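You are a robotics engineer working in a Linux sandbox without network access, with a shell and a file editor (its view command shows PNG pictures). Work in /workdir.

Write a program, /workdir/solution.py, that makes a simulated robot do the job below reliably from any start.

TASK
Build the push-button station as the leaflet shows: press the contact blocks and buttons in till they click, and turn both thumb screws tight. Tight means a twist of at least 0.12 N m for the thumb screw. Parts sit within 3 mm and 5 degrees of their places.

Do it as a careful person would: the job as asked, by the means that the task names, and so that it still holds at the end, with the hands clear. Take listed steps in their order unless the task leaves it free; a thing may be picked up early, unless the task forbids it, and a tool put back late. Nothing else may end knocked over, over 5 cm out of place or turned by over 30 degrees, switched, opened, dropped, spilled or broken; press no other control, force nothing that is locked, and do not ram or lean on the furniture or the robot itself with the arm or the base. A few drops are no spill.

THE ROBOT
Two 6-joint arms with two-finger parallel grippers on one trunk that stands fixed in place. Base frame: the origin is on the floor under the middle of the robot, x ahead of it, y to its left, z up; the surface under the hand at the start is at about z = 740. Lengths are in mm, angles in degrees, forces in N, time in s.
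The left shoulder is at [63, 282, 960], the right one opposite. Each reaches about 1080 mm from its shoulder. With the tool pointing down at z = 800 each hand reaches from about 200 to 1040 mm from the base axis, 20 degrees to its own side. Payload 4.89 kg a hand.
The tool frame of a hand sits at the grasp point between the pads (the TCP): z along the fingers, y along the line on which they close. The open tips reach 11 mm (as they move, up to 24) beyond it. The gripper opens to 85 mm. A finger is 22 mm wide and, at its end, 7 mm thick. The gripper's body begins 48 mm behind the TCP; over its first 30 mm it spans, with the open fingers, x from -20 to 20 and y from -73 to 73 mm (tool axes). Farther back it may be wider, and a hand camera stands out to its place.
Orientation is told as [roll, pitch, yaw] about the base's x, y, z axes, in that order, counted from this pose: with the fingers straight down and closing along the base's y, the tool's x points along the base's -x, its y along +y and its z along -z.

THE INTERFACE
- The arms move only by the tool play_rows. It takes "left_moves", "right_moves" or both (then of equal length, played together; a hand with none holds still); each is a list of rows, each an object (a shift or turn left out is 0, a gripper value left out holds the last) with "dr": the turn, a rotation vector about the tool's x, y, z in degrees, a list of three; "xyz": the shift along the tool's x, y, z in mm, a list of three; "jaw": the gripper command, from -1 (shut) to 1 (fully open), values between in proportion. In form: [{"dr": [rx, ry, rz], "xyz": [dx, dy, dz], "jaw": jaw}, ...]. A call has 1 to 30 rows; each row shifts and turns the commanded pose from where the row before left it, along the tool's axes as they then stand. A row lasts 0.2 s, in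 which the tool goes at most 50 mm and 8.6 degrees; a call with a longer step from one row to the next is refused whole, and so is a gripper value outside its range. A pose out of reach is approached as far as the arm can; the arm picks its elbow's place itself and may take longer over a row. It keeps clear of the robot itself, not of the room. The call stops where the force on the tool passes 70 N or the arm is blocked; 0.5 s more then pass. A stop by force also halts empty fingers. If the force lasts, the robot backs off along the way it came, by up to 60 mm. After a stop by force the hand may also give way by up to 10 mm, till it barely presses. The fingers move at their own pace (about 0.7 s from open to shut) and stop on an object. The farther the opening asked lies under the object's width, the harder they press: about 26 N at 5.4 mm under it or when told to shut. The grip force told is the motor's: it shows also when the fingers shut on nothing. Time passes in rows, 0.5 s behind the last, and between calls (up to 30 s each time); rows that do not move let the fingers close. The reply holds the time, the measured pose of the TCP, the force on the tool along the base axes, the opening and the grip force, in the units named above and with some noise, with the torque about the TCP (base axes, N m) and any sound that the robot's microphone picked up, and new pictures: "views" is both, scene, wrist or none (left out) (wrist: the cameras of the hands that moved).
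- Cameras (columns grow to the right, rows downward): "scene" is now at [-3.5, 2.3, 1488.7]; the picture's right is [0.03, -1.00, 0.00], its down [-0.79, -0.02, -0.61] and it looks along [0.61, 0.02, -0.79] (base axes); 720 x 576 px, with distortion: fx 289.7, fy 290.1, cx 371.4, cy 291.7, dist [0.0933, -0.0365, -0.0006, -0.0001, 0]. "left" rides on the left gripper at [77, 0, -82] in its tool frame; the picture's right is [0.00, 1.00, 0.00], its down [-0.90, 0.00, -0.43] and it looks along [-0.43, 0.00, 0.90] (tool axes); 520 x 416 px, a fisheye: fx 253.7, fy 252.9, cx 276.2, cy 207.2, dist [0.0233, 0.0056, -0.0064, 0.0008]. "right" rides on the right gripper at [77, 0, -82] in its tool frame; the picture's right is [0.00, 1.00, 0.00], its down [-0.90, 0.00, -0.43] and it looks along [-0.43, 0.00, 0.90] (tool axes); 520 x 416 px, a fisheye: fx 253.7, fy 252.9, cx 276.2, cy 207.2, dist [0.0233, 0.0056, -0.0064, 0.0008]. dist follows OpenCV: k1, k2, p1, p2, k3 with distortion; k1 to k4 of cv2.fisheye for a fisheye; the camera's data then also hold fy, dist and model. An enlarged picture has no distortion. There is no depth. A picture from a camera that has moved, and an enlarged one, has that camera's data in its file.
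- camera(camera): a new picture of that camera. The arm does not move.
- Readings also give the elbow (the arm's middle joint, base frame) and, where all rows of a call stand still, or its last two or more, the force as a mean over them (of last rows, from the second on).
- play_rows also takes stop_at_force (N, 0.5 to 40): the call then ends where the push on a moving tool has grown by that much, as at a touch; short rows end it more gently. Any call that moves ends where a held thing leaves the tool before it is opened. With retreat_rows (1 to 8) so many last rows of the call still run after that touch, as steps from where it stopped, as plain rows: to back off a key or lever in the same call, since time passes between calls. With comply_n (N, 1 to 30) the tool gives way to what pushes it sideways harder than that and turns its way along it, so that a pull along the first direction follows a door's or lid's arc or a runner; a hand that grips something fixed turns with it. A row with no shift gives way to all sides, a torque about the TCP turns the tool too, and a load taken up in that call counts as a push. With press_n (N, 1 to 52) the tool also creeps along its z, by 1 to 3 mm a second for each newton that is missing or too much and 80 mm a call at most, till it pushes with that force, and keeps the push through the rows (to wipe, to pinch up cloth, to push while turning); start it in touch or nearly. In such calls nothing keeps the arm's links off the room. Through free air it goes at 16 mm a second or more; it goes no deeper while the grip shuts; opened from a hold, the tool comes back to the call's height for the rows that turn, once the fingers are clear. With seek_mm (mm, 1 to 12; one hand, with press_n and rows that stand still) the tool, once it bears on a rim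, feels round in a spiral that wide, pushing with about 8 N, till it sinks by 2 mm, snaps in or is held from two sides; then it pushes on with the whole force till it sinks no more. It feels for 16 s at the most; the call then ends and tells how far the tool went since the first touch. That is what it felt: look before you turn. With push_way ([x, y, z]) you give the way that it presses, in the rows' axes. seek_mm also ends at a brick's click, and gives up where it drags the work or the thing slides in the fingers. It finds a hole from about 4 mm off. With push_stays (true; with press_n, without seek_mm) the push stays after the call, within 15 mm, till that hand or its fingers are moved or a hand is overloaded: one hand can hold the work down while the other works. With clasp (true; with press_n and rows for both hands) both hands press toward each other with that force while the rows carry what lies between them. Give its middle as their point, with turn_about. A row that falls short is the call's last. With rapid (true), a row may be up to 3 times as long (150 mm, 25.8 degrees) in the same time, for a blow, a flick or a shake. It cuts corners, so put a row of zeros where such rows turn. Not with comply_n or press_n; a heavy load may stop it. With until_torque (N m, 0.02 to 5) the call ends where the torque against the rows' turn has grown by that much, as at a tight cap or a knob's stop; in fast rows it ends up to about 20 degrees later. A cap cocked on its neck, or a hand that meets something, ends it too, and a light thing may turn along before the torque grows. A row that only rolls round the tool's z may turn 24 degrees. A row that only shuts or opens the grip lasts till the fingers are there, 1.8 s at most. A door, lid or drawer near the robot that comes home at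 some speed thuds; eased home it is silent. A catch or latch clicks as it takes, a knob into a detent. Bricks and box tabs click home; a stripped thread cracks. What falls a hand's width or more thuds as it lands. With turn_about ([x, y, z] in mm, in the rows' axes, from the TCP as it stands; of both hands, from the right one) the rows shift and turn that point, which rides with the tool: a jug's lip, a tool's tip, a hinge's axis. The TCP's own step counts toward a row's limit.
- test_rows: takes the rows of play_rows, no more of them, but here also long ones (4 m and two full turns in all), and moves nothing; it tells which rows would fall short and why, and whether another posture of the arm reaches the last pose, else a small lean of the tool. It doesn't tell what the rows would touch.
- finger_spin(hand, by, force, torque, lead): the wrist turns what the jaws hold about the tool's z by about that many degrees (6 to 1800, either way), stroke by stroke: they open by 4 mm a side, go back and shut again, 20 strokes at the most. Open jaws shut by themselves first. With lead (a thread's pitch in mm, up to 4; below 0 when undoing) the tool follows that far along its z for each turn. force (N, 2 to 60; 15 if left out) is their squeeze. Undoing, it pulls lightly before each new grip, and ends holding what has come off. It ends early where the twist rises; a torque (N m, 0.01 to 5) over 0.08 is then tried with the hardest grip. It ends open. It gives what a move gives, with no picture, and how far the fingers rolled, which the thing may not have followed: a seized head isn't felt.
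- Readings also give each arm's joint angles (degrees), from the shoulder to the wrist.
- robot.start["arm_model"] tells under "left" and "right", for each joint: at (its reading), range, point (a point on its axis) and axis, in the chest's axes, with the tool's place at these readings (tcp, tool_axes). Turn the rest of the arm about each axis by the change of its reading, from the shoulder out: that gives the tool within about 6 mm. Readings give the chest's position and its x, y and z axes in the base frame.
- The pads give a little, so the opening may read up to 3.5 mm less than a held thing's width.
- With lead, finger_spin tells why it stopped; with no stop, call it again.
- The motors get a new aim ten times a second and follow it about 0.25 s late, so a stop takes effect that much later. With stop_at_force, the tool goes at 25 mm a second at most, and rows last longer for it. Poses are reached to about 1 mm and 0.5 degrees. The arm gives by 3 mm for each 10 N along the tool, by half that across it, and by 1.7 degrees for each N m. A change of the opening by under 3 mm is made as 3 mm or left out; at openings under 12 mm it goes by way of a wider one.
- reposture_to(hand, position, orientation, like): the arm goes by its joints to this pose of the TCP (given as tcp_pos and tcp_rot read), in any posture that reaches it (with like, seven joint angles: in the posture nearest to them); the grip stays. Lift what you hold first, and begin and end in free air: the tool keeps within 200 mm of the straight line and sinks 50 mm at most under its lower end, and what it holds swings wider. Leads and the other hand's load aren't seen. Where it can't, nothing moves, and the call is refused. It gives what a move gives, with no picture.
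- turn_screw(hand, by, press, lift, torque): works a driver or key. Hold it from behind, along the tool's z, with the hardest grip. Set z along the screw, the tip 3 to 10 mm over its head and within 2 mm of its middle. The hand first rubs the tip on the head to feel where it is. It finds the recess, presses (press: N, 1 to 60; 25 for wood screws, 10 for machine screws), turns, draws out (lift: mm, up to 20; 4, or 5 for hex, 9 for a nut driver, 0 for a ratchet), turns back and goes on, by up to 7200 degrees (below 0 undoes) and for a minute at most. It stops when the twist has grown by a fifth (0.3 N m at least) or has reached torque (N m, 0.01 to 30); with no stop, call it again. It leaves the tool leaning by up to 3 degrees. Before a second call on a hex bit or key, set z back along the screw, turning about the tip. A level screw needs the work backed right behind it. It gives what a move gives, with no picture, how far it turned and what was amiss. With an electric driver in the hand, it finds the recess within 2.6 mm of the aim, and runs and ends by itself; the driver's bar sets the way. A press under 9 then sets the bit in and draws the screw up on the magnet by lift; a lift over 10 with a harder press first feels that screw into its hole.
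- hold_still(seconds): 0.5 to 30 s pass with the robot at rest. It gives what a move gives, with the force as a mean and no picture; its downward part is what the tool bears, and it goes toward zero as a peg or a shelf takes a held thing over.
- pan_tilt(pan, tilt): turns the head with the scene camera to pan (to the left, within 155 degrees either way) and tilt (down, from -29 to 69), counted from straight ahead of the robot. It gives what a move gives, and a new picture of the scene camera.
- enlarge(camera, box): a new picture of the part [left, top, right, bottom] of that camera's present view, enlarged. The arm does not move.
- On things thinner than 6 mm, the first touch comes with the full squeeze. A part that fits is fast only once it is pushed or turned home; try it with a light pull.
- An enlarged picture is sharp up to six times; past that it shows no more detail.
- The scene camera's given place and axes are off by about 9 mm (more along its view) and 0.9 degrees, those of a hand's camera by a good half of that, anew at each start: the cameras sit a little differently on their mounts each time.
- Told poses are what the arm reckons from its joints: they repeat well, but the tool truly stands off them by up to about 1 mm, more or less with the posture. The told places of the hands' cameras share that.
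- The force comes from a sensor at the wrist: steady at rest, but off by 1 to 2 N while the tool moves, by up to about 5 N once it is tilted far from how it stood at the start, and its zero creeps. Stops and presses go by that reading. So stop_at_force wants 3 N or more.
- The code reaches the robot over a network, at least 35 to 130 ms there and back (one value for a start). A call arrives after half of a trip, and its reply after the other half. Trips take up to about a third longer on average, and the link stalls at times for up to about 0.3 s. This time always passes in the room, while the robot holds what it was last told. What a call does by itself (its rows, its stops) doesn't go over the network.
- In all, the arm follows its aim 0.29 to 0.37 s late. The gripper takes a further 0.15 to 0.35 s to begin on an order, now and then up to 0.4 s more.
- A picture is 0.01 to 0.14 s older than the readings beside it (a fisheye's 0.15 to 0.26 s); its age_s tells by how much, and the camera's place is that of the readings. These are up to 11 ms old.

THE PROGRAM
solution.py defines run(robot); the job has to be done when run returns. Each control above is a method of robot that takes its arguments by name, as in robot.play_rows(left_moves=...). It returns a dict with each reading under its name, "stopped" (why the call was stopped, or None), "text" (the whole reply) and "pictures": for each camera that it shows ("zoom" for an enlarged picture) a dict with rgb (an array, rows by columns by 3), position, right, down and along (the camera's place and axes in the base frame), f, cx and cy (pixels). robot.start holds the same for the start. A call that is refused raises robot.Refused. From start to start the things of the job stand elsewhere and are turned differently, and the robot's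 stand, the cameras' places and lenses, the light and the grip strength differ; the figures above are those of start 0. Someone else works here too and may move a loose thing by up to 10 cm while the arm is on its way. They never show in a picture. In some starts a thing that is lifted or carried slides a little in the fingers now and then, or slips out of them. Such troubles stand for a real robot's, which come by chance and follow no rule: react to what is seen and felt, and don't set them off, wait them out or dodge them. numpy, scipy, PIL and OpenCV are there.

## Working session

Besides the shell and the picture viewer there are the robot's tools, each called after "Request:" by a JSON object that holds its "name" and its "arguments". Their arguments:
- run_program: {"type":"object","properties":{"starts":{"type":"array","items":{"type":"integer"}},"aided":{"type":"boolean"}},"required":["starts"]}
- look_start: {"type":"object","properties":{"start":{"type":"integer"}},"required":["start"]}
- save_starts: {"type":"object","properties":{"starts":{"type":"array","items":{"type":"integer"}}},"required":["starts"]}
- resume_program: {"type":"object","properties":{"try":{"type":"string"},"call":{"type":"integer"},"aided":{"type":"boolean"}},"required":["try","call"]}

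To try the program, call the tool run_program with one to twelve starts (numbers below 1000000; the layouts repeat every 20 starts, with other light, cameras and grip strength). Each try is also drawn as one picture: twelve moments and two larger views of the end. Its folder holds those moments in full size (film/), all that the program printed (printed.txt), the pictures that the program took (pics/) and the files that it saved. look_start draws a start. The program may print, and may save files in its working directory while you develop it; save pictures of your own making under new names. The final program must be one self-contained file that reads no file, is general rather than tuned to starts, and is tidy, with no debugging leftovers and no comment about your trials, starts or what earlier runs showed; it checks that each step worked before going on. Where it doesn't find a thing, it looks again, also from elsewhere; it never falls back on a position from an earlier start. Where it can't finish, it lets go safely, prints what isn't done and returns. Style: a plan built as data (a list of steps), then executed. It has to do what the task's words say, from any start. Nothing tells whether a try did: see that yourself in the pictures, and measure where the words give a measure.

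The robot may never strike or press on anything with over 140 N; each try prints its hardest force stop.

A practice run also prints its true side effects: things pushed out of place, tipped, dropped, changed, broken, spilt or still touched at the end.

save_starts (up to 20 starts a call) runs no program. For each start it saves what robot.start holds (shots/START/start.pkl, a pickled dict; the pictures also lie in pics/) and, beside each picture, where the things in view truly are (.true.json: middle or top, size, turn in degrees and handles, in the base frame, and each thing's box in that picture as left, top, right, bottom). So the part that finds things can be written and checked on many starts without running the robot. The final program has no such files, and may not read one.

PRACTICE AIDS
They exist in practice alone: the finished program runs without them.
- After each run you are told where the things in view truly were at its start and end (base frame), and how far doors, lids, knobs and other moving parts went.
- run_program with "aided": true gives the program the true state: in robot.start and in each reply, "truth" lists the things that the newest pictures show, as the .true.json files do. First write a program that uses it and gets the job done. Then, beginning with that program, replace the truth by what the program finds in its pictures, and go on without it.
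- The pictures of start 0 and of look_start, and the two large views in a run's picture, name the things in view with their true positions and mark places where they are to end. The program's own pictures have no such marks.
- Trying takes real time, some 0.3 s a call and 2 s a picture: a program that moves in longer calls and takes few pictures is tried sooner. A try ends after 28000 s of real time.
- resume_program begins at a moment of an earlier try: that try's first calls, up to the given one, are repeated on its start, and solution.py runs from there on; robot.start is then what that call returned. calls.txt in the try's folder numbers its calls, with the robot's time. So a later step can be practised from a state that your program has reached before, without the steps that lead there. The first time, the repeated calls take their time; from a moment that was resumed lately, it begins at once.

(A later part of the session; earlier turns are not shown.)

```bash
cd /workdir; cat dev/p2_parts.py
```

```text
# ---------------------------------------------------------------- the parts

FLOOR, RIM, DECK = 4.0, 22.0, 48.0
SEATS = (-63.0, -21.0, 21.0, 63.0)
HOLES = (-102.0, 102.0)
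SIDES = (-1, 1)
ROUND = 15

# tips: where the finger tips go, in the part's frame. use: "fit" puts the part in, "pass" leaves its top
# free for the other hand, "lift" only serves to lay it down elsewhere, with its side "down" to the table.
Grip = namedtuple("Grip", "use tips width down")
Sign = namedtuple("Sign", "colour middle size")
SLANT = (X + Z) / np.sqrt(2)


class Kind:
    """A sort of thing.

    shape: its solids, with z up from the middle of its foot.
    period: the turn about z after which it looks the same.
    leans: the turns from upright in which it can rest on the table, the usual one first.
    grips: the ways to hold it, the one for fitting it first.
    signs: how many of its first solids are big enough to give it away.
    facets: flat faces whose edges show from near by as steps in the shading.
    """

    def __init__(self, name, shape, period=360, leans=(Z * 0,), grips=(), signs=1, size=None, facets=()):
        self.name, self.shape, self.period, self.grips, self.facets = name, shape, period, grips, facets
        self.signs = [Sign(solid.colour, (solid.points.min(axis=0) + solid.points.max(axis=0)) / 2,
                           np.array(size or np.ptp(solid.points, axis=0)[:2])) for solid in shape[:signs]]
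        self.colour, self.middle, (self.size, breadth) = self.signs[0]
        self.oblong = self.size > 1.5 * breadth
        self.skin = np.vstack([solid.skin() for solid in shape if solid.hides])
        self.corners = np.vstack([solid.points for solid in shape])
        self.height = self.corners[:, 2].max()
        self.rests = [Pose(Z * -(self.corners @ turn(lean)[2]).min(), turn(lean)) for lean in leans]


class Thing:
    def __init__(self, kind, pose):
        self.kind, self.pose, self.score, self.seen = kind, pose, 0.0, 0.0

    @property
    def shape(self):
        return placed(self.kind.shape, self.pose)

    @property
    def skin(self):
        return self.pose(self.kind.skin)

    @property
    def middle(self):
        return self.pose(self.kind.middle)

    def near(self, point, within):
        return np.linalg.norm(self.skin - point, axis=1).min() < within

    def rated(self, views, covers=()):
        """Sets how well the pictures show the thing at its pose (score, up to 1) and along how many mm of outline."""
        scores, self.seen = [], 0.0
        for view in views:
            scale = view.scale(self.middle)
            line = outline(view, self.shape, covers, spacing=max(scale, 2))
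            if len(line.points) >= 10:
                scores.append(contrast(view, line, [(0, 0, 0)], (max(scale, 1.5), max(2.5 * scale, 3)))[0])
                self.seen += len(line.points) * max(scale, 2) / scale / len(views)
        self.score = float(sum(scores) / max(len(scores), len(views) - 1, 1))
        return self

    def support(self, benefit=0.0):
        """Of two readings of the same spot, the one that explains more edges has more support."""
        return (self.score + benefit - 0.35) * np.sqrt(self.seen)


def grip(use, point, along, across, width, down=None):
    """Finger tips at the point, the fingers pointing along one axis and closing along the other."""
    tips = Pose(point, np.column_stack([np.cross(across, along), across, along]))
    return Grip(use, tips, width, along if down is None else down)


def block(colour):
    shape = [Solid(colour, box(both(5.8), both(14.8), (0,)) + box(both(7), both(16), (1.2, 25))),
             Solid("black", box(both(3), both(4), (25, 28)))]
    facets = [Solid("facet", box(xs, ys, (0.6, 24.6)))
              for side in SIDES for xs, ys in (([7 * side], both(16)), (both(7), [16 * side]))]
    grips = [grip("fit", (0, 0, 13), -Z, X, 14), grip("pass", (4, 0, 12.5), X, Y, 32),
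             grip("pass", (0, 5, 0), -Y, X, 14), grip("lift", (-2, 0, 15), SLANT, Y, 32, down=X),
             grip("lift", (3, 0, 14), X, Z, 27), grip("lift", (0, 0, 13), -Z, Y, 32),
             grip("lift", (0, 4, 12.5), -Y, X, 14), grip("lift", (0, 4, 14), -Y, Z, 27),
             grip("lift", (0, 0, 12), Z, Y, 32, down=SLANT), grip("lift", (0, 0, 12), Z, X, 14)]
    return Kind(colour + " block", shape, 180, (Y * 90, Z * 0, X * 90), grips, size=(27, 27), facets=facets)


BARREL = Solid("black", drum((20, 0), (22, 1), (22, 14)))


def button(colour):
    shape = [Solid(colour, drum((25, 22.5), (25, 31.5), (23, 32.7), (12, 33))), Solid("black", drum((30, 14), (30, 19.5))),
             BARREL, Solid(None, drum((30, 19.5), (30, 21.3))),
             Solid(colour if colour == "white" else None, drum((29, 21.8), (28, 22.5)))]
    grips = [grip("fit", (0, 0, 24), -Z, X, 25), grip("pass", (7, 0, 9), X, Y, 30),
             grip("lift", (3, 0, 19), SLANT, Y, 30, down=X), grip("lift", (0, 0, 11), Z, Y, 22, down=SLANT)]
    return Kind(colour + " button", shape, ROUND, (Z * 0, Y * 73, Y * 180), grips, signs=2)


def mushroom():
    shape = [Solid("red", drum((34, 28), (40, 30), (40, 37), (36, 41), (22, 43.3), (8, 44))),
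             Solid("black", drum((30, 14), (30, 22))), BARREL, Solid(None, drum((18, 22), (18, 28)))]
    grips = [grip("fit", (0, 0, 28), -Z, X, 39.5), grip("pass", (6, 0, 10), X, Y, 30),
             grip("lift", (3, 0, 17), SLANT, Y, 30, down=X), grip("lift", (5, 0, 34), X, Y, 39.5),
             grip("lift", (0, 0, 11), Z, Y, 22, down=SLANT)]
    return Kind("mushroom button", shape, ROUND, (Z * 0, Y * 73, Y * 180), grips, signs=2)


def screw():
    shape = [Solid("black", drum((17.7, 16), (17.7, 30))), Solid("steel", drum((3.5, 0), (5, 1), (5, 16), sides=12))]
    grips = [grip("fit", (0, 0, 22.5), -Z, X, 17.7), grip("pass", (4, 0, 2.5), X, Y, 5),
             grip("lift", (0, 0, 21), SLANT, Y, 17.7, down=X)]
    kind = Kind("thumb screw", shape, ROUND, (Z * 0, Y * 90, Y * 180), grips)
    kind.rests[0] = Pose(Z * 4)
    return kind


def lid():
    shape = [Solid("yellow", box(both(115), both(29), (0, 26)), hides=False),
             Solid(None, box(both(115), both(29), (0, 22)))]
    for x, colour in zip(SEATS, ("green", "blue", "white", "red")):
        shape.append(Solid(colour, box(both(15, x), (-26, -19), (26.01,))))
        shape.append(Solid("grey", drum((22.8, 22.2), (22.8, 26), x=x), bore=True))
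    shape += [Solid("grey", drum((6.2, 22.2), (6.2, 26), x=x, sides=16), bore=True) for x in HOLES]
    grips = [grip("fit", (x, 0, 8), -Z, Y, 58) for x in (0, -30, 30)]
    for side in SIDES:
        grips += [grip("lift", (0, 12 * side, 13), -side * Y, Z, 26, down=(-side * Y - Z) / np.sqrt(2))]
        grips += [grip("lift", (113.7 * end, 4 * side, 9), (side * Y + Z) / np.sqrt(2), X, 2.6, down=side * Y) for end in SIDES]
    return Kind("lid", shape, 360, (Z * 0, X * 90, X * -90, X * 180), grips)


def base():
    shape = [Solid("grey", box(both(115), both(29), (0, RIM)), hides=False),
             Solid("grey", [(-x, y, z + 12) for y, z, x in drum((15, 115), (15, 128), (9, 132), sides=12)])]
    for end, hole in zip(SIDES, HOLES):
        shape += [Solid(None, box(both(115), (26.5 * end, 29 * end), (0, RIM))),
                  Solid("grey", box((94.5 * end, 110 * end), both(12), (FLOOR, 43.4))),
                  Solid("black", drum((5.7, 43.41), x=hole, sides=16))]
        shape += [Solid("grey", box((100.5 * end, 112.7 * end), (15.5 * side, 26 * side), (FLOOR, 29))
                        + box((103.5 * end, 109.7 * end), (18.5 * side, 23 * side), (34,))) for side in SIDES]
    for x, colour in zip(SEATS, ("green", "green", "green", "red")):
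        shape.append(Solid(colour, box(both(6, x), both(14), (FLOOR,))))
        for side in SIDES:
            shape += [Solid(None, box((x + 7.3 * side, x + 10 * side), both(12), (FLOOR - 1, FLOOR + 4))),
                      Solid(None, box(both(5, x), (16.3 * side, 19 * side), (FLOOR - 1, FLOOR + 4)))]
    return Kind("base", shape)


GREEN_BLOCK, RED_BLOCK = block("green"), block("red")
GREEN_BUTTON, BLUE_BUTTON, WHITE_BUTTON = button("green"), button("blue"), button("white")
MUSHROOM, SCREW, LID, BASE = mushroom(), screw(), lid(), base()
STAND = Kind("screw stand", [Solid("white", box(both(45), both(20), (20,))), Solid(None, box(both(45), both(20), (0, 20)))], 180)
LEAFLET = Kind("leaflet", [Solid("white", box(both(210), (0, 2), (0,)) + box(both(210), (135, 137), (265,)))])


def tip_of(opening):
    """How far the finger tips stand beyond the TCP."""
    return float(np.sqrt(57.5 ** 2 - (opening / 2 - 5.7) ** 2) - 33.2)


@functools.lru_cache(maxsize=None)
def fingers(opening):
    """The two fingers in the tool frame."""
    tip, half = tip_of(opening), opening / 2
    shape = []
    for side in SIDES:
        def slab(width, inner, outer, z):
            return box(both(width), (side * inner, side * outer), (z,))
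        shape += [Solid(None, slab(11, half, half + 7.5, tip) + slab(11, half, half + 7.5, tip - 38)),
                  Solid(None, slab(8, half + 7, half + 14, tip - 16) + slab(8, half + 7, half + 14, tip - 38)),
                  Solid(None, slab(19.5, half + 2, half + 14, tip - 38) + slab(19.5, half + 2, half + 32, tip - 51)
                        + slab(19.5, 4, half + 32, -52))]
    return shape


BODY = [Solid(None, box(both(20), both(48), (-48, -78))),
        Solid(None, drum((86, -78), (90, -190), sides=12)),
        Solid(None, drum((125, -190), (125, -310), sides=12)),
        Solid(None, box((20, 98), both(20), (-112, -72)))]


# ---------------------------------------------------------------- finding things

CELL = 3.0
SURE = 0.42
PLAINEST_FIRST = ("yellow", "grey", "green", "red", "blue", "white", "black")
EXPLAINED_BY = {"white": COLOURLESS, "black": ("grey", "black", "steel")}

Area = namedtuple("Area", "cells usable")


def area_between(low, high, edge=None):
    """A grid of table points between two corners; usable are those within the table's edge."""
    cells = np.stack(np.meshgrid(*(np.arange(a, b, CELL) for a, b in zip(low, high)), indexing="ij"), axis=-1)
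    return Area(cells, np.ones(cells.shape[:2], bool) if edge is None else beyond(edge, cells) < 0)


def laid_out(view, image, area, height):
    """A map of the picture laid out on the area, as if all it shows lay at this height."""
    uv = view.project(np.dstack([area.cells, np.full(area.usable.shape, TABLE + height)])).astype(np.float32)
    return cv2.remap(image, uv, None, cv2.INTER_LINEAR, borderMode=cv2.BORDER_CONSTANT) * area.usable


def paint(mask, view, solid, margin, value=1):
    """Sets a solid's silhouette and a margin round it, or wipes the silhouette out."""
    hull = cv2.convexHull(np.clip(view.project(solid.points), -1e4, 1e4).astype(np.int32))
    if value:
        cv2.polylines(mask, [hull], True, 1, min(1 + 2 * int(margin * view.scale(solid.points[0])), 99))
    cv2.fillConvexPoly(mask, hull, value)


def silhouette(view, solids, margin):
    mask = np.zeros(view.size[::-1], np.uint8)
    for solid in solids:
        paint(mask, view, solid, margin)
    return mask


def unexplained(view, colour, known, margin, rest=0.0):
    """Where the picture shows a colour; where known things account for it, only this rest of it."""
    mask = np.zeros(view.size[::-1], np.uint8)
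    for thing in known:
        for solid in sorted(thing.shape, key=lambda solid: solid.points[:, 2].max()):
            if thing.kind is LEAFLET or solid.bore or solid.colour in EXPLAINED_BY.get(colour, (colour,)):
                paint(mask, view, solid, margin)
            elif solid.colour == LID.colour:
                paint(mask, view, solid, margin, 0)
    return view.maps[colour] * (1 - (1 - rest) * mask) * (1 - silhouette(view, view.covers, 3))


def patches(view, kind, sign, area, known, count):
    """Up to count places, as (point, heading), that show a patch of the sign's colour and size."""
    height, half = kind.rests[0](sign.middle)[2], sign.size / 2
    plan = laid_out(view, unexplained(view, sign.colour, known, 3), area, height)
    ticks = np.arange(-int(length(half) / CELL) - 6, int(length(half) / CELL) + 7) * CELL
    offsets = np.stack(np.meshgrid(ticks, ticks, indexing="ij"), axis=-1)
    yaws, answers = np.arange(0, 180 if kind.oblong else 1, 6), []
    for yaw in yaws:
        outside = (np.abs(offsets @ turn(Z * yaw)[:2, :2]) - half).max(axis=-1)
        inner, ring = outside < 0, (outside > 6) & (outside < 15)
        kernel = (inner / inner.sum() - ring / ring.sum()).astype(np.float32)
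        answers.append(cv2.filter2D(plan, -1, kernel, borderType=cv2.BORDER_CONSTANT))
    best, found = np.max(answers, axis=0), []
    while len(found) < count and best.max() > 0.14:
        cell = np.unravel_index(best.argmax(), best.shape)
        found.append((np.append(area.cells[cell], TABLE + height), yaws[np.argmax([a[cell] for a in answers])]))
        best[np.linalg.norm(area.cells - area.cells[cell], axis=-1) < 1.5 * half[1] + 8] = 0
    return found


def refitted(views, thing, covers=(), free=ON_TABLE, reach=3.0):
    centring = Pose(-thing.kind.middle)
    found = fit(views, placed(thing.kind.shape, centring), Pose(thing.middle, thing.pose.R), free, covers=covers, reach=reach)
    return Thing(thing.kind, found @ centring).rated(views, covers)


def identify(view, kind, sign, point, yaw, covers):
    """The way to rest on the table that best matches a patch; the kind's usual one wins a close call."""
    pixel, matches = view.project(point), []
    for number, rest in enumerate(kind.rests):
        if kind.oblong:
            yaws = [yaw + half + off for half in range(0, kind.period, 180) for off in (-3, 0, 3)]
        else:
            yaws = range(0, kind.period if abs(rest.R[2, 2]) > 0.99 else 360, 15)
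        middle = view.on_level(pixel, TABLE + rest(sign.middle)[2])
        poses = [Pose(middle, turn(Z * angle) @ rest.R) @ Pose(-sign.middle) for angle in yaws]
        benefit = 0 if number else 0.15 / max(view.scale(point), 1)
        matches += [(score + benefit, benefit, pose)
                    for score, pose in search([view], kind.shape, poses, 9 if kind.oblong else 6, covers)[:3]]
    best = max(match[0] for match in matches)
    things = [(refitted([view], Thing(kind, pose), covers), benefit) for score, benefit, pose in matches if score >= best - 0.35]
    return max(things, key=lambda entry: entry[0].support(entry[1]))[0]


def covers_near(things, point, within=45.0):
    return [solid for thing in things if thing.near(point, within) for solid in thing.shape if solid.hides]


def find(view, wanted, area, known, merit, covers=()):
    """The things that rest on the table within the area, beside those known.

    wanted tells how many of each kind, merit how far a match is to be believed.
    """
    wanted, found = Counter(wanted), []
    for number, kind in itertools.product(range(2), list(wanted)):
        if not wanted[kind] or number >= len(kind.signs):
            continue
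        rivals = [kind] if number else [other for other in wanted if (other.colour, other.oblong) == (kind.colour, kind.oblong)]
        others, options = [*known, *found], []
        count = sum(wanted[rival] for rival in rivals) + 5
        for point, yaw in patches(view, kind, kind.signs[number], area, others, count):
            near = [*covers, *covers_near(others, point)]
            options.append(max((identify(view, rival, rival.signs[number], point, yaw, near) for rival in rivals), key=merit))
        for thing in sorted(options, key=merit, reverse=True):
            if merit(thing) > SURE and wanted[thing.kind] and all(length(thing.middle - other.middle) > 15 for other in found):
                wanted[thing.kind] -= 1
                found.append(thing)
    return found


def find_table_edge(view):
    """The line equations of the hull round the bare table top."""
    area = area_between(*WORK_CORNERS)
    bare = ndimage.binary_opening(laid_out(view, view.maps["table"], area, 0) > 0.5, np.ones((15, 15)))
    if bare.sum() < 100:
        raise Setback("the table is not in sight")
    return ConvexHull(area.cells[bare]).equations


def find_leaflet(view):
    """The leaflet, which stands at the back of the table, in a list; an empty list if it does not show."""
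    poses = [level(760, 0, TABLE, yaw) for yaw in range(-120, -59, 5)]
    score, pose = search([view], LEAFLET.shape, poses, 300, step=10)[0]
    return [refitted([view], Thing(LEAFLET, pose), reach=10)] if score > 0.25 else []


def find_clutter(view, area, known):
    """Points that fill whatever stands on the table beside the known things."""
    unknown = (1 - view.maps["table"]) * (1 - silhouette(view, [solid for thing in known for solid in thing.shape], 9))
    inside = Area(area.cells, ndimage.binary_erosion(area.usable, iterations=6))
    taken = ndimage.binary_opening(laid_out(view, unknown, inside, 15) > 0.6, np.ones((4, 4)))
    cells = area.cells[::2, ::2][taken[::2, ::2]]
    return np.vstack([np.column_stack([cells, np.full(len(cells), TABLE + z)]) for z in range(10, 91, 20)])


def clumps(views, kind, sign, area, known):
    """Up to two places in space, as (point, long axis), where all views show the sign's colour."""
    ticks = [np.arange(low, high, 4.0) for low, high in zip((*area.cells[0, 0], TABLE + 4), (*area.cells[-1, -1], TABLE + 90))]
    grid = np.stack(np.meshgrid(*ticks, indexing="ij"), axis=-1)
    point, votes, found = grid[:, :, 4].mean(axis=(0, 1)), np.ones(grid.shape[:3]), []
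    for view in views:
        uv = view.project(grid)
        blurred = cv2.GaussianBlur(unexplained(view, sign.colour, known, 1, rest=0.25), (0, 0), 4 * view.scale(point))
        votes *= (0.03 + sample(blurred, uv) * view.shows(uv)) ** (1 / len(views))
    while len(found) < 2 and votes.max() > 0.3:
        labels, _ = ndimage.label(votes > 0.6 * votes.max())
        points = grid[labels > 0 if kind.oblong else labels == labels.flat[votes.argmax()]]
        middle = points.mean(axis=0)
        found.append((middle, np.linalg.svd(points - middle, full_matrices=False)[2][0]))
        votes[labels == labels.flat[votes.argmax()]] = 0
        votes[np.linalg.norm((grid - middle)[..., :2], axis=-1) < kind.size * 0.8] = 0
    return found


def attitudes(kind, axis):
    """Axes that cover the ways in which a thing can lie; for an oblong one along the given axis, but for half turns."""
    if kind.oblong:
        return [turn(Z * (bearing(axis) + yaw)) @ turn(Y * pitch) @ turn(X * roll)
                for yaw in (-4, 0, 4) for pitch in (-12, -6, 0, 6, 12) for roll in range(90, 270, 12)]
    return [turn(Z * yaw) @ turn(Y * tilt) @ turn(Z * spin) for tilt in range(0, 181, 18)
            for yaw in np.linspace(0, 360, 1 + int(19 * np.sin(np.radians(tilt))), endpoint=False)
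            for spin in range(0, kind.period, 20)]


def find_anyhow(views, kind, area, known, merit, likely=()):
    """A thing of this kind within the area, however it lies and on whatever; None if there is none.

    The likely poses and those at rest on the table win a close call.
    """
    def covers(point):
        return covers_near(known, point, kind.size / 2 + 30)

    def settled(pose, *rounds):
        thing = Thing(faceted, pose)
        for free, reach in rounds:
            thing = refitted(views, thing, covers(thing.middle), free, reach)
        return thing

    def possible(thing):
        gaps = [min(solid.distance(thing.shape[0].points).min() + 5, solid.distance(thing.middle[None])[0])
                for solid in covers_near(known, thing.middle)]
        return merit(thing) > SURE and min([*gaps, thing.pose(kind.corners)[:, 2].min() - TABLE + 5]) > 0

    faceted, step = copy.copy(kind), 4 if kind.oblong else 2.5
    faceted.shape = [*kind.shape, *kind.facets]
    matches = [(settled(thing.pose, (ON_TABLE, 3)), 0.06) for view in views for thing in find(view, [kind], area, known, merit)]
    matches += [(settled(pose, (NEARLY_LEVEL, 4), (NEARLY_LEVEL, 2)), 0.06) for pose in likely]
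    for sign in kind.signs:
        for middle, axis in clumps(views, kind, sign, area, known):
            poses = [Pose(middle, axes) @ Pose(-sign.middle) for axes in attitudes(kind, axis)]
            poses = [pose for _, pose in search(views, kind.shape, poses, 3 * step, (), step, (X, Y, Z))]
            poses = search(views, faceted.shape, poses[:60 + len(poses) // 15], 2 * step, covers(middle), step, (X, Y, Z))
            matches += [(settled(pose, (ANYHOW, 1.5 * step), (ANYHOW, 2)), 0) for _, pose in poses[:8]]
    if matches and (kind.oblong or kind.facets):
        best = max(matches, key=lambda entry: entry[0].score)[0]
        twins = [Pose(best.middle, best.pose.R @ turn(180 * axis)) @ Pose(-kind.middle) for axis in (X, Y, Z)]
        matches += [(settled(pose, (ANYHOW, 2)), 0) for pose in twins]
    matches = [(thing.support(benefit + merit(thing) - thing.score), thing) for thing, benefit in matches if possible(thing)]
    if not matches:
        return None
    best = max(matches, key=lambda entry: entry[0])[1]
    return Thing(kind, best.pose).rated(views, covers(best.middle))
```

```bash
cd /workdir; cat dev/p3_robot.py
```

```text
# ---------------------------------------------------------------- the robot

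class Link:
    """The robot, its newest readings and the sounds heard since they were last cleared."""

    def __init__(self, robot):
        self.robot, self.readings, self.sounds = robot, dict(robot.start), ""

    def call(self, control, **arguments):
        try:
            reply = getattr(self.robot, control)(**arguments)
        except self.robot.Refused as refusal:
            raise Setback(f"{control} was refused: {refusal}") from None
        self.readings.update(reply)
        self.sounds += str(reply.get("heard", ""))
        return reply

    @property
    def clicked(self):
        return "snap" in self.sounds or "click" in self.sounds


def camera_of(picture):
    axes = np.column_stack([picture["right"], picture["down"], picture["along"]])
    return Pose(picture["position"], Rotation.from_matrix(axes).as_matrix())


class Head:
    """The scene camera, turned to the table."""

    def __init__(self, link):
        self.link, self.error = link, Pose()
        self.whole = link.call("pan_tilt", pan=0, tilt=55)["pictures"]["scene"]

    def look(self):
        """Enlargements of the table, side by side, as one view."""
        whole = self.whole
        local = camera_of(whole).inverse()(box(*zip(*WORK_CORNERS), (TABLE,)))
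        uv = (whole["cx"], whole["cy"]) + whole["f"] * local[:, :2] / local[:, 2:]
        size = np.array(whole["rgb"].shape[1::-1])
        low, high = np.maximum(uv.min(axis=0) - 8, 0), np.minimum(uv.max(axis=0) + 8, size)
        middle = (low[0] + high[0]) / 2
        tiles = [self.link.call("enlarge", camera="scene", box=[int(a), int(low[1]), int(b), int(high[1])])["pictures"]["zoom"]
                 for a, b in ((low[0], middle + 6), (middle - 6, high[0]))]
        first = tiles[0]
        zoom = first["f"] / tiles[1]["f"]
        shift = np.array([first["cx"], first["cy"]]) - zoom * np.array([tiles[1]["cx"], tiles[1]["cy"]])
        canvas = (int(shift[0] + zoom * tiles[1]["rgb"].shape[1]), first["rgb"].shape[0])
        rgb = cv2.warpAffine(tiles[1]["rgb"], np.column_stack([zoom * np.eye(2), shift]), canvas, borderMode=cv2.BORDER_REPLICATE)
        seam = int(shift[0] + first["rgb"].shape[1]) // 2
        rgb[:, :seam] = first["rgb"][:, :seam]
        return View(dict(first, rgb=rgb), camera_of(first) @ self.error, table_tint(rgb))

    def correct(self, things):
        """Learns how the camera sits on its mount from things whose places a hand camera has measured."""
        view, pixels, points = self.look(), [], []
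        for thing in things:
            _, start = search([view], thing.kind.shape, [thing.pose @ Pose(R=turn(Z * yaw)) for yaw in (-2, 0, 2)], 35, step=2)[0]
            pixels.append(view.project(refitted([view], Thing(thing.kind, start)).shape[0].points))
            points.append(thing.shape[0].points)

        def misses(change):
            camera = view.camera @ Pose(change[:3], turn(change[3:]))
            return np.append(view.project(points, camera) - pixels, change / (9, 9, 12, 0.9, 0.9, 0.9))

        change = least_squares(misses, np.zeros(6), loss="soft_l1").x
        self.error = self.error @ Pose(change[:3], turn(change[3:]))


SHOULDER, WRIST_BEHIND, WRIST_ASIDE, WRIST_LINK, JOINT_RADIUS = (60.0, 420.0), 242.0, 134.0, 100.0, 65.0
SPAN = (295.0, 885.0)

# How far a load may sit off where it is thought to be: along and about the tool's axes.
FROM_TABLE = (0.3, 0.5, 2.5, 0.2, 0.7, 0.2)
FROM_HAND = (0.8, 0.5, 1.5, 0.3, 2.0, 0.3)
UNSURE = (2.5, 0.5, 2.5, 0.3, 6.0, 0.3)


class Hand:
    """One arm with its gripper and camera. load is the thing it holds, with its pose in the tool frame."""

    def __init__(self, link, side):
        self.link, self.side = link, side
        self.load, self.grip, self.leeway, self.fumbles, self.table_edge = None, None, UNSURE, 0, None
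        self.sign = 1 if side == "left" else -1
        self.shoulder = np.array(SHOULDER) * (1, self.sign)
        self.home = Pose((400, 310 * self.sign, 1280), tool_axes(0))
        self.whole = link.robot.start["pictures"][side]
        self.mount = self.pose.inverse() @ camera_of(self.whole)
        self.tint = table_tint(self.whole["rgb"])

    @property
    def pose(self):
        angles = self.link.readings[self.side + "_tcp_rot"]
        return Pose(self.link.readings[self.side + "_tcp_pos"],
                    Rotation.from_euler("xyz", angles, degrees=True).as_matrix() @ FINGERS_DOWN)

    @property
    def opening(self):
        return float(self.link.readings[self.side + "_gripper_width"])

    @property
    def held(self):
        """The load as a thing in the base frame."""
        return Thing(self.load.kind, self.pose @ self.load.pose)

    def span(self, point):
        return length(point[:2] - self.shoulder)

    def reaches(self, point, stretch=0):
        return SPAN[0] - stretch < self.span(point) < SPAN[1] + stretch

    def within_span(self, pose):
        """The pose, drawn toward or away from the shoulder as far as the wrist needs."""
        out = pose(Z * -WRIST_BEHIND)[:2] - self.shoulder
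        return pose.shifted(np.append(out * (np.clip(length(out), *SPAN) / length(out) - 1), 0))

    def solids(self, opening=None):
        shape = fingers(round(self.opening if opening is None else opening)) + BODY
        return shape + ([solid for solid in self.load.shape if solid.colour and solid.bulky] if self.load else [])

    def room(self, pose, points, opening=None):
        """How near the wrist, the hand and its load would come to these points, up to 30 mm; -30 if they met the table."""
        solids, across = self.solids(opening), turn(Z * self.heading(pose)) @ Y
        link = np.cross(pose.R[:, 2], across)
        joints = pose(Z * -WRIST_BEHIND) - WRIST_LINK * link / length(link) + np.outer((0, self.sign * WRIST_ASIDE), across)
        lowest = [pose(solid.points)[:, 2].min() for solid in solids if not solid.colour]
        if min(*lowest, joints[0, 2] - JOINT_RADIUS) < TABLE + 1:
            return -30.0
        local = pose.inverse()(points)
        local = local[(np.abs(local - (0, 0, -110)) < (165, 130, 230)).all(axis=1)]
        gaps = [solid.distance(local).min(initial=30) for solid in solids]
        return min(*gaps, cdist(joints, points).min(initial=99) - JOINT_RADIUS)

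    def heading(self, pose):
        """Which way the arm points when the hand is at this pose."""
        out = pose(Z * -WRIST_BEHIND)[:2] - self.shoulder
        return bearing(out) + self.sign * np.degrees(np.arcsin(min(WRIST_ASIDE / length(out), 1)))

    def wrist(self, pose):
        """A pose's lean from straight down, its yaw, and its roll from the middle of the wrist's range."""
        lean, middle = turn_between(-Z, pose.R[:, 2]), self.heading(pose)
        roll = wrap(Pose(R=turn(-lean) @ pose.R).yaw - middle)
        return lean, middle + roll, roll

    def course(self, way, step, swing):
        """Poses from the present one along the way, so that the wrist stays within its range."""
        poses = [self.pose]
        for goal in way:
            start = poses[-1]
            (lean0, yaw0, _), (lean1, yaw1, _) = self.wrist(start), self.wrist(goal)
            count = int(max(length(goal.p - start.p) / step, np.hypot(yaw1 - yaw0, length(lean1 - lean0)) / swing)) + 1
            for t in np.arange(1, count + 1) / count:
                axes = turn(lean0 + t * (lean1 - lean0)) @ tool_axes(yaw0 + t * (yaw1 - yaw0))
                poses.append(Pose(start.p + t * (goal.p - start.p), axes))
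        return poses

    def rows(self, way, step, swing=8.0):
        poses = self.course(way, step, swing)
        steps = [a.inverse() @ b for a, b in zip(poses, poses[1:])]
        return [{"xyz": step.p.tolist(), "dr": turn_of(step.R).tolist()} for step in steps]

    def can_follow(self, way):
        rows = self.rows(way[:-3][::1 + len(way) // 16] + way[-3:], 150, 40)
        return "fall short" not in self.link.call("test_rows", **{self.side + "_moves": rows[:30]})["text"]

    def play(self, rows, **options):
        """Plays rows; returns why they were stopped, or None."""
        for first in range(0, len(rows), 30):
            stopped = self.link.call("play_rows", **{self.side + "_moves": rows[first:first + 30]}, **options)["stopped"]
            if self.load and not self.holds():
                name, self.load = self.load.kind.name, None
                raise Setback(f"the {name} slipped out of the {self.side} hand")
            if stopped:
                return stopped
        return None

    def holds(self):
        width = self.grip.width
        return width - min(4.5, 0.7 * width) < self.opening < width + 3

    def follow(self, way, within=1.5, opening=None, step=None):
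        """Goes through free air along the way and ends at rest, within so many mm of its last pose if it can."""
        for _ in range(3):
            rows = self.rows(way, step or (30 if self.load else 48)) + [{}]
            if opening is not None:
                rows[0]["jaw"] = float(opening) / 42.5 - 1
            stopped = self.play(rows)
            if stopped:
                raise Setback(f"the {self.side} hand was held up: {stopped}")
            way, miss = way[-1:], way[-1].inverse() @ self.pose
            if length(miss.p) < within and length(turn_of(miss.R)) < max(within, 0.6):
                return
        if length(miss.p) > 4 or length(turn_of(miss.R)) > 3:
            raise Unreachable(f"the {self.side} hand does not get there")

    def feel(self, goal, step=4.0):
        """Goes slowly to the goal or till it touches; returns how far it stayed short."""
        self.play(self.rows([goal], step) + [{}], stop_at_force=5)
        return length(self.pose.p - goal.p)

    def press(self, force, seek=None):
        """Pushes straight down; with seek it first feels round for the way in."""
        options = {"seek_mm": seek} if seek else {}
        self.play([{}] * (2 if seek else 10), press_n=force, push_way=(-self.pose.R[2]).tolist(), **options)

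    def open(self, opening):
        self.load = None
        self.play([{"jaw": min(float(opening) / 42.5 - 1, 1.0)}])

    def shut(self):
        self.play([{"jaw": -1.0}])

    def back_off(self, by=35.0):
        """Draws the hand back along its fingers."""
        self.play(self.rows([self.pose @ Pose(Z * -by)], 12) + [{}])

    def let_go(self, back=35.0):
        self.open(self.opening + 7)
        self.back_off(back)

    def take(self, thing, grip, leeway):
        """Shuts on a thing, which centres it between the fingers."""
        self.grip, self.leeway, self.fumbles = grip, leeway, 0
        self.shut()
        if not self.holds():
            found = self.opening
            self.open(max(found, grip.width) + 7)
            raise Mismatch(f"the fingers met {found:.0f} mm instead of the {thing.kind.name}")
        tips = self.pose.inverse() @ thing.pose @ grip.tips
        pitch = np.degrees(np.arctan2(tips.R[0, 2], tips.R[2, 2]))
        squared = Pose(tips.p * (1, 0, 1), turn(Y * pitch) @ turn(Z * (180 if tips.R[1, 1] < 0 else 0)))
        self.load = Thing(thing.kind, squared @ grip.tips.inverse())

    def look(self, point, width):
        """An enlarged picture of so many mm round a point."""
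        camera = self.pose @ self.mount
        local = camera.inverse()(point)
        aside = max(length(local[:2]), 1e-6)
        middle = (self.whole["cx"], self.whole["cy"]) + self.whole["f"] * np.arctan2(aside, local[2]) * local[:2] / aside
        size = np.array(self.whole["rgb"].shape[1::-1])
        half = min(self.whole["f"] * np.arctan(width / 2 / length(local)), size.min() / 2 - 1)
        middle = np.clip(middle, half, size - half)
        picture = self.link.call("enlarge", camera=self.side, box=[int(v) for v in (*(middle - half), *(middle + half))])
        covers = placed(fingers(round(self.opening)) + BODY[:1], self.pose)
        return View(picture["pictures"]["zoom"], camera, self.tint, covers, self.table_edge)

    def check_load(self, view):
        """Measures how the load sits, if the picture shows that; it can slide along the pads and turn between them."""
        kind, tool = self.load.kind, self.pose
        pivot = tool @ Pose(Z * (tip_of(self.opening) - 6))
        offset = pivot.inverse() @ self.held.pose
        shape = placed(kind.shape, offset)

        def sitting(start):
            found = fit([view], shape, start, self.leeway, tool.R, reach=2.0)
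            thing, moved = Thing(kind, found @ offset).rated([view]), pivot.inverse() @ found
            return thing.score - 0.03 * length(np.append(moved.p, turn_of(moved.R)) / self.leeway), thing

        slid = search([view], shape, [pivot], 12, ways=tool.R.T[2:])
        turned = search([view], shape, [pivot @ Pose(R=turn(Y * pitch)) for pitch in range(-40, 41, 10)], 10, ways=tool.R.T[::2])
        _, best = max(map(sitting, [pivot] + [pose for _, pose in slid + turned[:4]]), key=lambda entry: entry[0])
        if best.score > SURE:
            self.load.pose = tool.inverse() @ best.pose
```

```bash
cd /workdir; cat dev/p4_bench.py
```

```text
# ---------------------------------------------------------------- the table

THREE_SIDES = ((0, 30, -30), (115, 90, 140), (-115, -90, -140))


def assembled(fitted):
    """The station as a kind of its own, with these parts in their places."""
    parts = [solid for kind, place in fitted for solid in placed(kind.shape, place)]
    if not any(kind is LID for kind, _ in fitted):
        return Kind("station", BASE.shape + parts)
    outside = [solid for solid in parts if solid.points[:, 2].max() > 40]
    return Kind("station", outside + BASE.shape[:2] + [Solid(None, BASE.shape[0].points)])


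def tool_at(grip, pitch=0, flip=0, shallower=0):
    """The TCP's pose in a part's frame for this grip."""
    return grip.tips @ Pose(R=turn(Y * pitch) @ turn(Z * flip)) @ Pose(Z * -(tip_of(grip.width) + shallower))


def lean_of(pose):
    """How far the fingers point away from straight down."""
    return float(np.degrees(np.arccos(np.clip(-pose.R[2, 2], -1, 1))))


def same_grasp(pose, other):
    """Whether the fingers stand about alike at two poses, either way round."""
    return length(pose.p - other.p) < 8 and np.abs(pose.R.T @ other.R).trace() > 2.95


def grasps(thing):
    """The ways to take a thing from above: (cost, the thing turned to suit, grip, TCP in the thing's frame)."""
    found = []
    for yaw, (number, grip), pitch, flip, shallower in itertools.product(
            range(0, 360, thing.kind.period), enumerate(thing.kind.grips), (0, -20, 20), (0, 180), (0, 4)):
        turned, tool = Thing(thing.kind, thing.pose @ Pose(R=turn(Z * yaw))), tool_at(grip, pitch, flip, shallower)
        lean = lean_of(turned.pose @ tool)
        if lean < 48:
            cost = 3 * lean + 10 * abs(pitch) + 50 * shallower + 60 * number + 400 * (grip.use == "lift")
            found.append((cost, turned, grip, tool))
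    return sorted(found, key=lambda entry: entry[0])[:200]


class Bench:
    """The robot and what it knows of the things on the table. It is wary once a step has had a setback."""

    def __init__(self, robot, parts):
        self.link = Link(robot)
        self.hands = [Hand(self.link, "left"), Hand(self.link, "right")]
        self.head = Head(self.link)
        self.loose, self.fitted = Counter(parts), []
        self.station, self.things, self.edge = None, [], None
        self.clutter, self.foreign = np.empty((0, 3)), cKDTree(np.empty((0, 2)))
        self.mismatches, self.failed_grasps, self.hunts = [], [], Counter()
        self.wary, self.whim = False, np.random.default_rng(0)

    @property
    def holder(self):
        return next((hand for hand in self.hands if hand.load), None)

    def other(self, hand):
        return self.hands[hand is self.hands[0]]

    def handiest(self, point):
        """Both hands, the one that gets to the point more easily first."""
        return sorted(self.hands, key=lambda hand: (not hand.reaches(point), hand.span(point)))

    def of_kind(self, kind):
        return [thing for thing in self.things if thing.kind is kind]

    def replace(self, thing, by=None):
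        """Forgets a thing (if one is given) and notes another (if one is given)."""
        self.things = [other for other in self.things if other is not thing] + ([by] if by else [])
        if thing is self.station and by:
            self.station = by

    def add_to_station(self, kind, place):
        self.loose[kind] -= 1
        self.fitted.append((kind, place))
        self.replace(self.station, Thing(assembled(self.fitted), self.station.pose))

    # -- looking

    def merit(self, thing):
        """How far a match is to be believed.

        Less if little of it shows, if it has proved wrong before, or if it lies on a foreign thing or at the table's edge.
        """
        wrong = sum(other.kind.name == thing.kind.name and length(other.middle - thing.middle) < 25 for other in self.mismatches)
        foreign = self.foreign.query(thing.middle[:2])[0] < 8
        return thing.score * min(thing.seen / 45, 1) - 0.15 * wrong - 0.25 * foreign - (beyond(self.edge, thing.middle) > -12)

    def still_there(self, view, thing):
        """Whether the picture shows a thing where it was."""
        again = refitted([view], thing, covers_near([other for other in self.things if other is not thing], thing.middle))
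        return again.score > SURE - 0.2 * (thing.kind is LEAFLET) and length(again.middle - thing.middle) < 6

    def survey(self):
        """Takes the hands out of the way and finds everything with the scene camera."""
        for hand in self.hands:
            self.park(hand)
        view = self.head.look()
        self.edge = find_table_edge(view)
        for hand in self.hands:
            hand.table_edge = self.edge
        area = area_between(*WORK_CORNERS, self.edge)

        known = [thing for thing in self.things if self.still_there(view, thing)]
        if not any(thing.kind is LEAFLET for thing in known):
            known += find_leaflet(view)
        station = self.station.kind if self.station else assembled([])
        missing = Counter([station, STAND]) + self.loose - Counter(thing.kind for thing in known)
        missing = dict(sorted(missing.items(), key=lambda item: (PLAINEST_FIRST.index(item[0].colour), not item[0].oblong)))
        free = Area(area.cells, area.usable & (self.foreign.query(area.cells)[0] > 14))
        self.things = known + find(view, missing, free, known, self.merit)

        if not self.station and not self.of_kind(station):
            self.clutter = find_clutter(view, area, self.things)
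            self.hunt(station)
        self.station = next(iter(self.of_kind(station)), self.station)
        self.replace(self.station, self.station)
        self.clutter = find_clutter(view, area, self.things)

    def look_down_on(self, hand, point, size, rolls=range(-135, 136, 45)):
        """Takes the hand camera above a point and looks at so many mm round it."""
        self.park(self.other(hand))
        _, yaw, roll = hand.wrist(Pose(point, tool_axes(0)))
        above = np.append(point[:2], max(point[2], TABLE + 20) + 25 + 0.3 * size + 30 * bool(hand.load))
        options = []
        for turned, ahead in itertools.product(rolls, (70 - 0.15 * size, 0)):
            axes = tool_axes(yaw - roll + turned)
            options.append([hand.within_span(Pose(above - ahead * axes[:, 0], axes))])
        self.go(hand, options, None if hand.load else 85, costs=[0, 150] * len(rolls))
        return hand.look(point, size)

    def measure(self, hand, thing, within=30.0):
        """Finds a thing on the table again with the hand's camera; None if it is not there."""
        radius = thing.kind.size / 2 + within + 15
        view = self.look_down_on(hand, thing.middle, 2 * radius)
        area = area_between(thing.middle[:2] - radius, thing.middle[:2] + radius, self.edge)
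        others = [other for other in self.things if other is not thing]
        wanted = {**{kind: 0 for kind in +self.loose}, thing.kind: 1}
        found = next(iter(find(view, wanted, area, others, self.merit, hand.held.shape if hand.load else ())), None)
        self.replace(thing, found)
        return found

    def sight_station(self, views, covers=(), added=()):
        """The station's exact pose in these views; added are parts that it has beside those fitted."""
        kind = assembled([*self.fitted, *added]) if added else self.station.kind
        poses = [self.station.pose @ Pose(R=turn(Z * yaw)) for yaw in (-2, 0, 2)]
        _, start = search(views, kind.shape, poses, 12, covers)[0]
        found = refitted(views, Thing(kind, start), covers, ON_LEVEL, 2.0)
        if found.score < 0.3:
            raise Setback("the station is not where it was seen")
        self.replace(self.station, Thing(self.station.kind, level(*found.pose.p[:2], TABLE, found.pose.yaw)))
        return found.pose

    def locate(self, hand, kind, point, radius, likely=()):
        """Looks from three sides for a thing of this kind, however it lies; None if there is none."""
        views = [self.look_down_on(hand, point, 2 * radius + 20, rolls) for rolls in THREE_SIDES]
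        if self.station and self.station.near(point, 30):
            with contextlib.suppress(Setback):
                self.sight_station(views)
        area = area_between(point[:2] - radius, point[:2] + radius, self.edge)
        found = find_anyhow(views, kind, area, self.things, self.merit, likely)
        self.replace(None, found)
        return found

    def hunt(self, kind):
        """Searches the table with the hand cameras for a thing that the scene camera does not show."""
        self.hunts[kind] += 1
        if self.hunts[kind] > 3:
            raise Setback(f"the {kind.name} is lost")
        spots = [np.array([x, y, TABLE + 20]) for x in (370, 560, 750) for y in range(-400, 401, 200)]
        first = self.station.middle if self.station else np.mean(spots, axis=0)
        for spot in sorted(spots, key=lambda spot: length(spot - first)):
            try:
                if self.locate(self.handiest(spot)[0], kind, spot, 130):
                    return
            except Unreachable:
                continue
        self.mismatches = []
        raise Setback(f"the {kind.name} is nowhere to be seen")

    def calibrate(self, hand, thing):
        """Learns how the hand's camera sits on its mount by viewing one thing from three sides."""
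        sights, corners = [], thing.kind.shape[0].points
        poses = [level(*thing.middle[:2], TABLE, bearing(thing.pose.R[:, 0]) + yaw) for yaw in (-3, 0, 3, 177, 180, 183)]
        for rolls in THREE_SIDES:
            view = self.look_down_on(hand, thing.middle, thing.kind.size + 100, rolls)
            matches = [Thing(thing.kind, pose) for _, pose in search([view], thing.kind.shape, poses, 40, step=2.5)[:4]]
            for reach in (6, 2):
                matches = [refitted([view], match, free=NEARLY_LEVEL, reach=reach) for match in matches]
            best = max(matches, key=lambda match: match.score)
            if best.score < SURE:
                raise Setback(f"the {thing.kind.name} is not where it was seen")
            sights.append((view.camera, (view.camera.inverse() @ best.pose)(corners)))
        start = level(*best.pose.p[:2], TABLE, best.pose.yaw)

        def misses(x):
            error, true = Pose(x[:3], turn(x[3:6])), (start @ level(x[6], x[7], 0, x[8]))(corners)
            return np.append([(camera @ error)(seen) - true for camera, seen in sights], x[:6] / (12, 12, 12, 1, 1, 1))

        x = least_squares(misses, np.zeros(9)).x
        if np.sqrt(np.mean(misses(x) ** 2)) > 1.2:
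            raise Setback(f"the views of the {thing.kind.name} do not agree")
        hand.mount = hand.mount @ Pose(x[:3], turn(x[3:6]))
        found = Thing(thing.kind, start @ level(x[6], x[7], 0, x[8]))
        self.replace(thing, found)
        return found

    # -- moving

    def obstacles(self, ignore=None):
        return np.vstack([self.clutter] + [thing.skin for thing in self.things if thing is not ignore])

    def route(self, hand, goal):
        """A way to the goal, clear of all things and round the leaflet if need be. A load is carried low."""
        start, points = hand.pose, self.obstacles()
        if length((goal.p - start.p)[:2]) < 12 and length(turn_of(start.R.T @ goal.R)) < 8:
            return [goal]
        corners = np.vstack([solid.points for solid in hand.solids()])
        floor, step, opening = (TABLE + 25, 20, None) if hand.load else (TABLE + 55, 40, 85)

        def clear_height(pose):
            lowest, best = max(floor - (corners @ pose.R[2]).min(), 0 if hand.load else pose.p[2]), (-99, 0)
            for z in lowest + np.arange(0, 136, 15):
                best = max(best, (round(min(hand.room(Pose((*pose.p[:2], z), pose.R), points, opening), 12)), -z))
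                if best[0] == 12:
                    break
            return best[0], -best[1]

        ways = []
        for via in ([], [pose.shifted(X * min(560 - pose.p[0], 0)) for pose in (start, goal)]):
            poses = [hand.within_span(pose) for pose in hand.course([*via, goal], step, 7.5)]
            rooms, heights = np.transpose([clear_height(pose) for pose in poses])
            heights[[0, -1]] = np.maximum(heights[[0, -1]], (start.p[2], goal.p[2]))
            count = np.arange(len(poses))
            heights = (heights - (20 if hand.load else 35) * np.abs(count - count[:, None])).max(axis=1)
            way = [Pose((*pose.p[:2], z), pose.R) for pose, z in zip(poses, heights)]
            ways.append((rooms.sum() - 12 * len(rooms), way + [goal]))
            if rooms.min() == 12:
                break
        return max(ways, key=lambda entry: entry[0])[1]

    def go(self, hand, options, opening=None, ignore=None, costs=None):
        """Each option is a list of poses to take in turn. Goes to the first pose of the best; returns its number."""
        points, yaw = self.obstacles(ignore), hand.wrist(hand.pose)[1]
        openings, ranked = np.broadcast_to(opening, len(options)), []
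        for number, poses in enumerate(options):
            room = min(hand.room(pose, points, openings[number]) for pose in poses)
            roll = max(abs(hand.wrist(pose)[2]) for pose in poses)
            swing = abs(hand.wrist(poses[0])[1] - yaw)
            cost = 40 * max(8 - room, 0) + 200 * max(1 - room, 0) + 3 * max(roll - 125, 0) + swing / 3
            if room > -3 and roll < 168:
                ranked.append((cost + (costs[number] if costs else 0) + self.wary * self.whim.uniform(0, 60), number))
        for _, number in sorted(ranked)[:12]:
            way = self.route(hand, options[number][0])
            if hand.can_follow(way + options[number][1:]):
                hand.follow(way, opening=openings[number])
                return number
        raise Unreachable(f"the {hand.side} hand has no clear way there")

    def park(self, hand):
        if length(hand.pose.p - hand.home.p) > 20:
            hand.follow(self.route(hand, hand.home), within=4)

    def clear_spots(self, near, room):
        """Points of the bare table that both hands reach, as (cost, point), the handiest first."""
        spots = np.array([spot for spot in itertools.product(range(360, 661, 30), range(-240, 241, 30), [TABLE])
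                          if all(hand.reaches(np.array(spot), -30) for hand in self.hands)])
        lacking = [room - cKDTree(self.obstacles()[:, :2]).query(spots[:, :2])[0],
                   130 - cKDTree(self.station.skin[:, :2]).query(spots[:, :2])[0],
                   170 + beyond(self.edge, spots)]
        costs = np.linalg.norm(spots - near, axis=1) / 4 + (10, 5, 5) @ np.maximum(lacking, 0)
        return [(costs[k], spots[k]) for k in np.argsort(costs)[:15]]

    # -- handling

    def grasp(self, hand, found, places):
        """Takes a thing that has been measured closely, so that the wrist can turn it to one of the places; lifts it clear.

        A block's plunger hardly shows in the dark base, so a block from there is only lifted out.
        """
        self.park(self.other(hand))
        choices, options, costs = list(itertools.product(grasps(found), (9, 5)[:1 + self.wary])), [], []
        clear = max(found.skin[:, 2].max() + 15, TABLE + 52)
        for (cost, turned, grip, tool), play in choices:
            goal = turned.pose @ tool
            back = (clear - goal(Z * tip_of(grip.width))[2]) / goal.R[2, 2]
            options.append([goal @ Pose(Z * back * share) for share in (1, 0.5, 0)])
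            roll = min(abs(hand.wrist(place @ tool)[2]) for place in places) if grip.use == "fit" else 0
            failures = sum(same_grasp(goal, other) for other in self.failed_grasps)
            costs.append(cost + 3 * max(roll - 125, 0) + 300 * (roll > 160) + 50 * (9 - play) + 350 * failures)
        number = self.go(hand, options, [grip.width + play for (_, _, grip, _), play in choices], found, costs)
        (_, turned, grip, tool), approach = choices[number][0], options[number][2].inverse() @ options[number][0]

        self.replace(found)
        view = hand.look(found.middle, found.kind.size + 60)
        turned = refitted([view], turned, covers_near(self.things, found.middle), reach=2.5)
        if turned.score < 0.6 * found.score:
            raise Mismatch(f"the {found.kind.name} has been moved")
        goal = turned.pose @ tool
        self.failed_grasps.append(goal)
        hand.follow([goal @ approach], within=0.8)
        if hand.feel(goal) > 4:
            hand.follow([goal @ approach], within=4, step=15)
            raise Unreachable(f"the fingers met something beside the {found.kind.name}")
        if found.kind.facets and self.station.near(found.middle, 20):
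            grip = grip._replace(use="lift")
        hand.take(turned, grip, FROM_TABLE if turned.pose.R[2, 2] > 0.9999 else UNSURE)
        if hand.feel(goal @ Pose(Z * -20), step=5) > 8:
            hand.let_go()
            raise Setback(f"the {found.kind.name} does not come free")
        self.failed_grasps.pop()
        hand.follow([goal @ approach], within=4, step=15)

    def drag_clear(self, hand, thing):
        """Draws a thing away from its neighbours, with the shut finger tips on its top."""
        self.park(self.other(hand))
        skin, points = thing.skin, self.obstacles(thing)
        others = cKDTree(points[points[:, 2] > skin[:, 2].min() + 5, :2])
        distance = 12 if self.station.near(thing.middle, 15) else 45

        def room(shift):
            gaps = [min(others.query((skin + share * shift)[:, :2])[0].min(), 30) for share in (0.2, 0.5, 1)]
            return sum(gaps) - max(beyond(self.edge, skin + shift).max() + 40, 0)

        shift = max((turn(Z * yaw) @ X * distance for yaw in range(0, 360, 20)), key=room)
        top = np.append(thing.middle[:2], skin[:, 2].max() + tip_of(0))
        goals = [Pose(top, tool_axes(bearing(shift) + yaw)) for yaw in (0, 90, 180, 270)]
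        goal = goals[self.go(hand, [[goal.shifted(Z * 25), goal.shifted(shift + Z * 5)] for goal in goals], 0, thing)]
        hand.feel(goal.shifted(Z * -12))
        hand.play(hand.rows([hand.pose.shifted(shift)], 5), press_n=6)
        hand.back_off()

    def pick(self, kind, fitters, places):
        """Picks up the part of this kind that is nearest to the station, so that it can end in one of these hands."""
        def hands_for(thing):
            upright = thing.pose.R[2, 2] > 0.7
            return sorted(self.handiest(thing.middle), key=lambda hand: (
                not hand.reaches(thing.middle, 25), (hand if upright else self.other(hand)) not in fitters))

        if not self.of_kind(kind):
            self.hunt(kind)
        seen = min(self.of_kind(kind), key=lambda thing: length(thing.middle - self.station.middle))
        if self.wary:
            self.replace(seen)
            found = self.locate(hands_for(seen)[0], kind, seen.middle, kind.size / 2 + 35)
        else:
            found = self.measure(hands_for(seen)[0], seen)
        try:
            if found is None:
                raise Mismatch(f"the {kind.name} is not where it was seen")
            for hand in hands_for(found):
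                with contextlib.suppress(Unreachable):
                    return self.grasp(hand, found, places)
        except Mismatch:
            self.mismatches.append(found or seen)
            raise
        self.drag_clear(hands_for(found)[0], found)
        raise Setback(f"there was no room for the fingers round the {kind.name}")

    def hand_over(self, giver):
        """Rights a part by passing it to the other hand, which takes it by its top."""
        taker, kind, top = self.other(giver), giver.load.kind, giver.load.pose.R[:, 2]
        self.park(taker)
        lean = np.clip(90 - length(turn_between(Z, top)) / 2, 35, 55)
        axes = max((turn(X * -giver.sign * lean) @ tool_axes(yaw) for yaw in (90, -90)), key=lambda axes: (axes @ top)[2])
        costs, points = zip(*((cost + 8 * height, spot + Z * height)
                              for cost, spot in self.clear_spots(giver.pose.p, 70) for height in (75, 130)))
        self.go(giver, [[Pose(point, axes) @ Pose(-giver.load.middle)] for point in points], costs=costs)
        giver.leeway = UNSURE
        giver.check_load(giver.look(giver.held.middle, kind.size + 45))

        part, grip = giver.held, kind.grips[0]
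        goals = [part.pose @ tool_at(grip, flip=flip) for flip in (0, 180)]
        goal = goals[self.go(taker, [[goal @ Pose(Z * -70), goal] for goal in goals], grip.width + 13)]
        taker.follow([goal @ Pose(Z * -25)], within=0.8, step=15)
        if taker.feel(goal) > 2:
            raise Setback(f"the {taker.side} hand did not get round the {kind.name}")
        taker.take(part, grip, FROM_HAND)
        giver.let_go(55)
        self.park(giver)

    def set_down(self, hand):
        """Puts the load on a free spot of the table that both hands reach."""
        self.park(self.other(hand))
        lean = turn(turn_between(hand.load.pose.R @ hand.grip.down, Z))
        height = max((solid.points @ lean[2]).max() + (0 if solid.colour else 2) for solid in hand.solids())
        costs, goals = zip(*((cost, Pose(spot + Z * height, tool_axes(yaw) @ lean))
                             for cost, spot in self.clear_spots(hand.pose.p, 60) for yaw in range(0, 360, 30)))
        goal = goals[self.go(hand, [[goal.shifted(Z * 55), goal] for goal in goals], costs=costs)]
        hand.feel(goal.shifted(Z * -1))
        hand.let_go(55)

    def fetch(self, kind, fitters, places):
        """Gets a part of this kind into one of these hands, held by its top; returns that hand."""
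        for _ in range(4):
            if not self.holder:
                self.pick(kind, fitters, places)
            if self.holder.grip.use == "pass" and self.other(self.holder) in fitters and self.holder.fumbles < 3:
                self.hand_over(self.holder)
            if self.holder.grip.use == "fit" and self.holder in fitters and self.holder.fumbles < 3:
                return self.holder
            self.set_down(self.holder)
            self.survey()
        raise Setback(f"the {kind.name} could not be got into the right hold")
```

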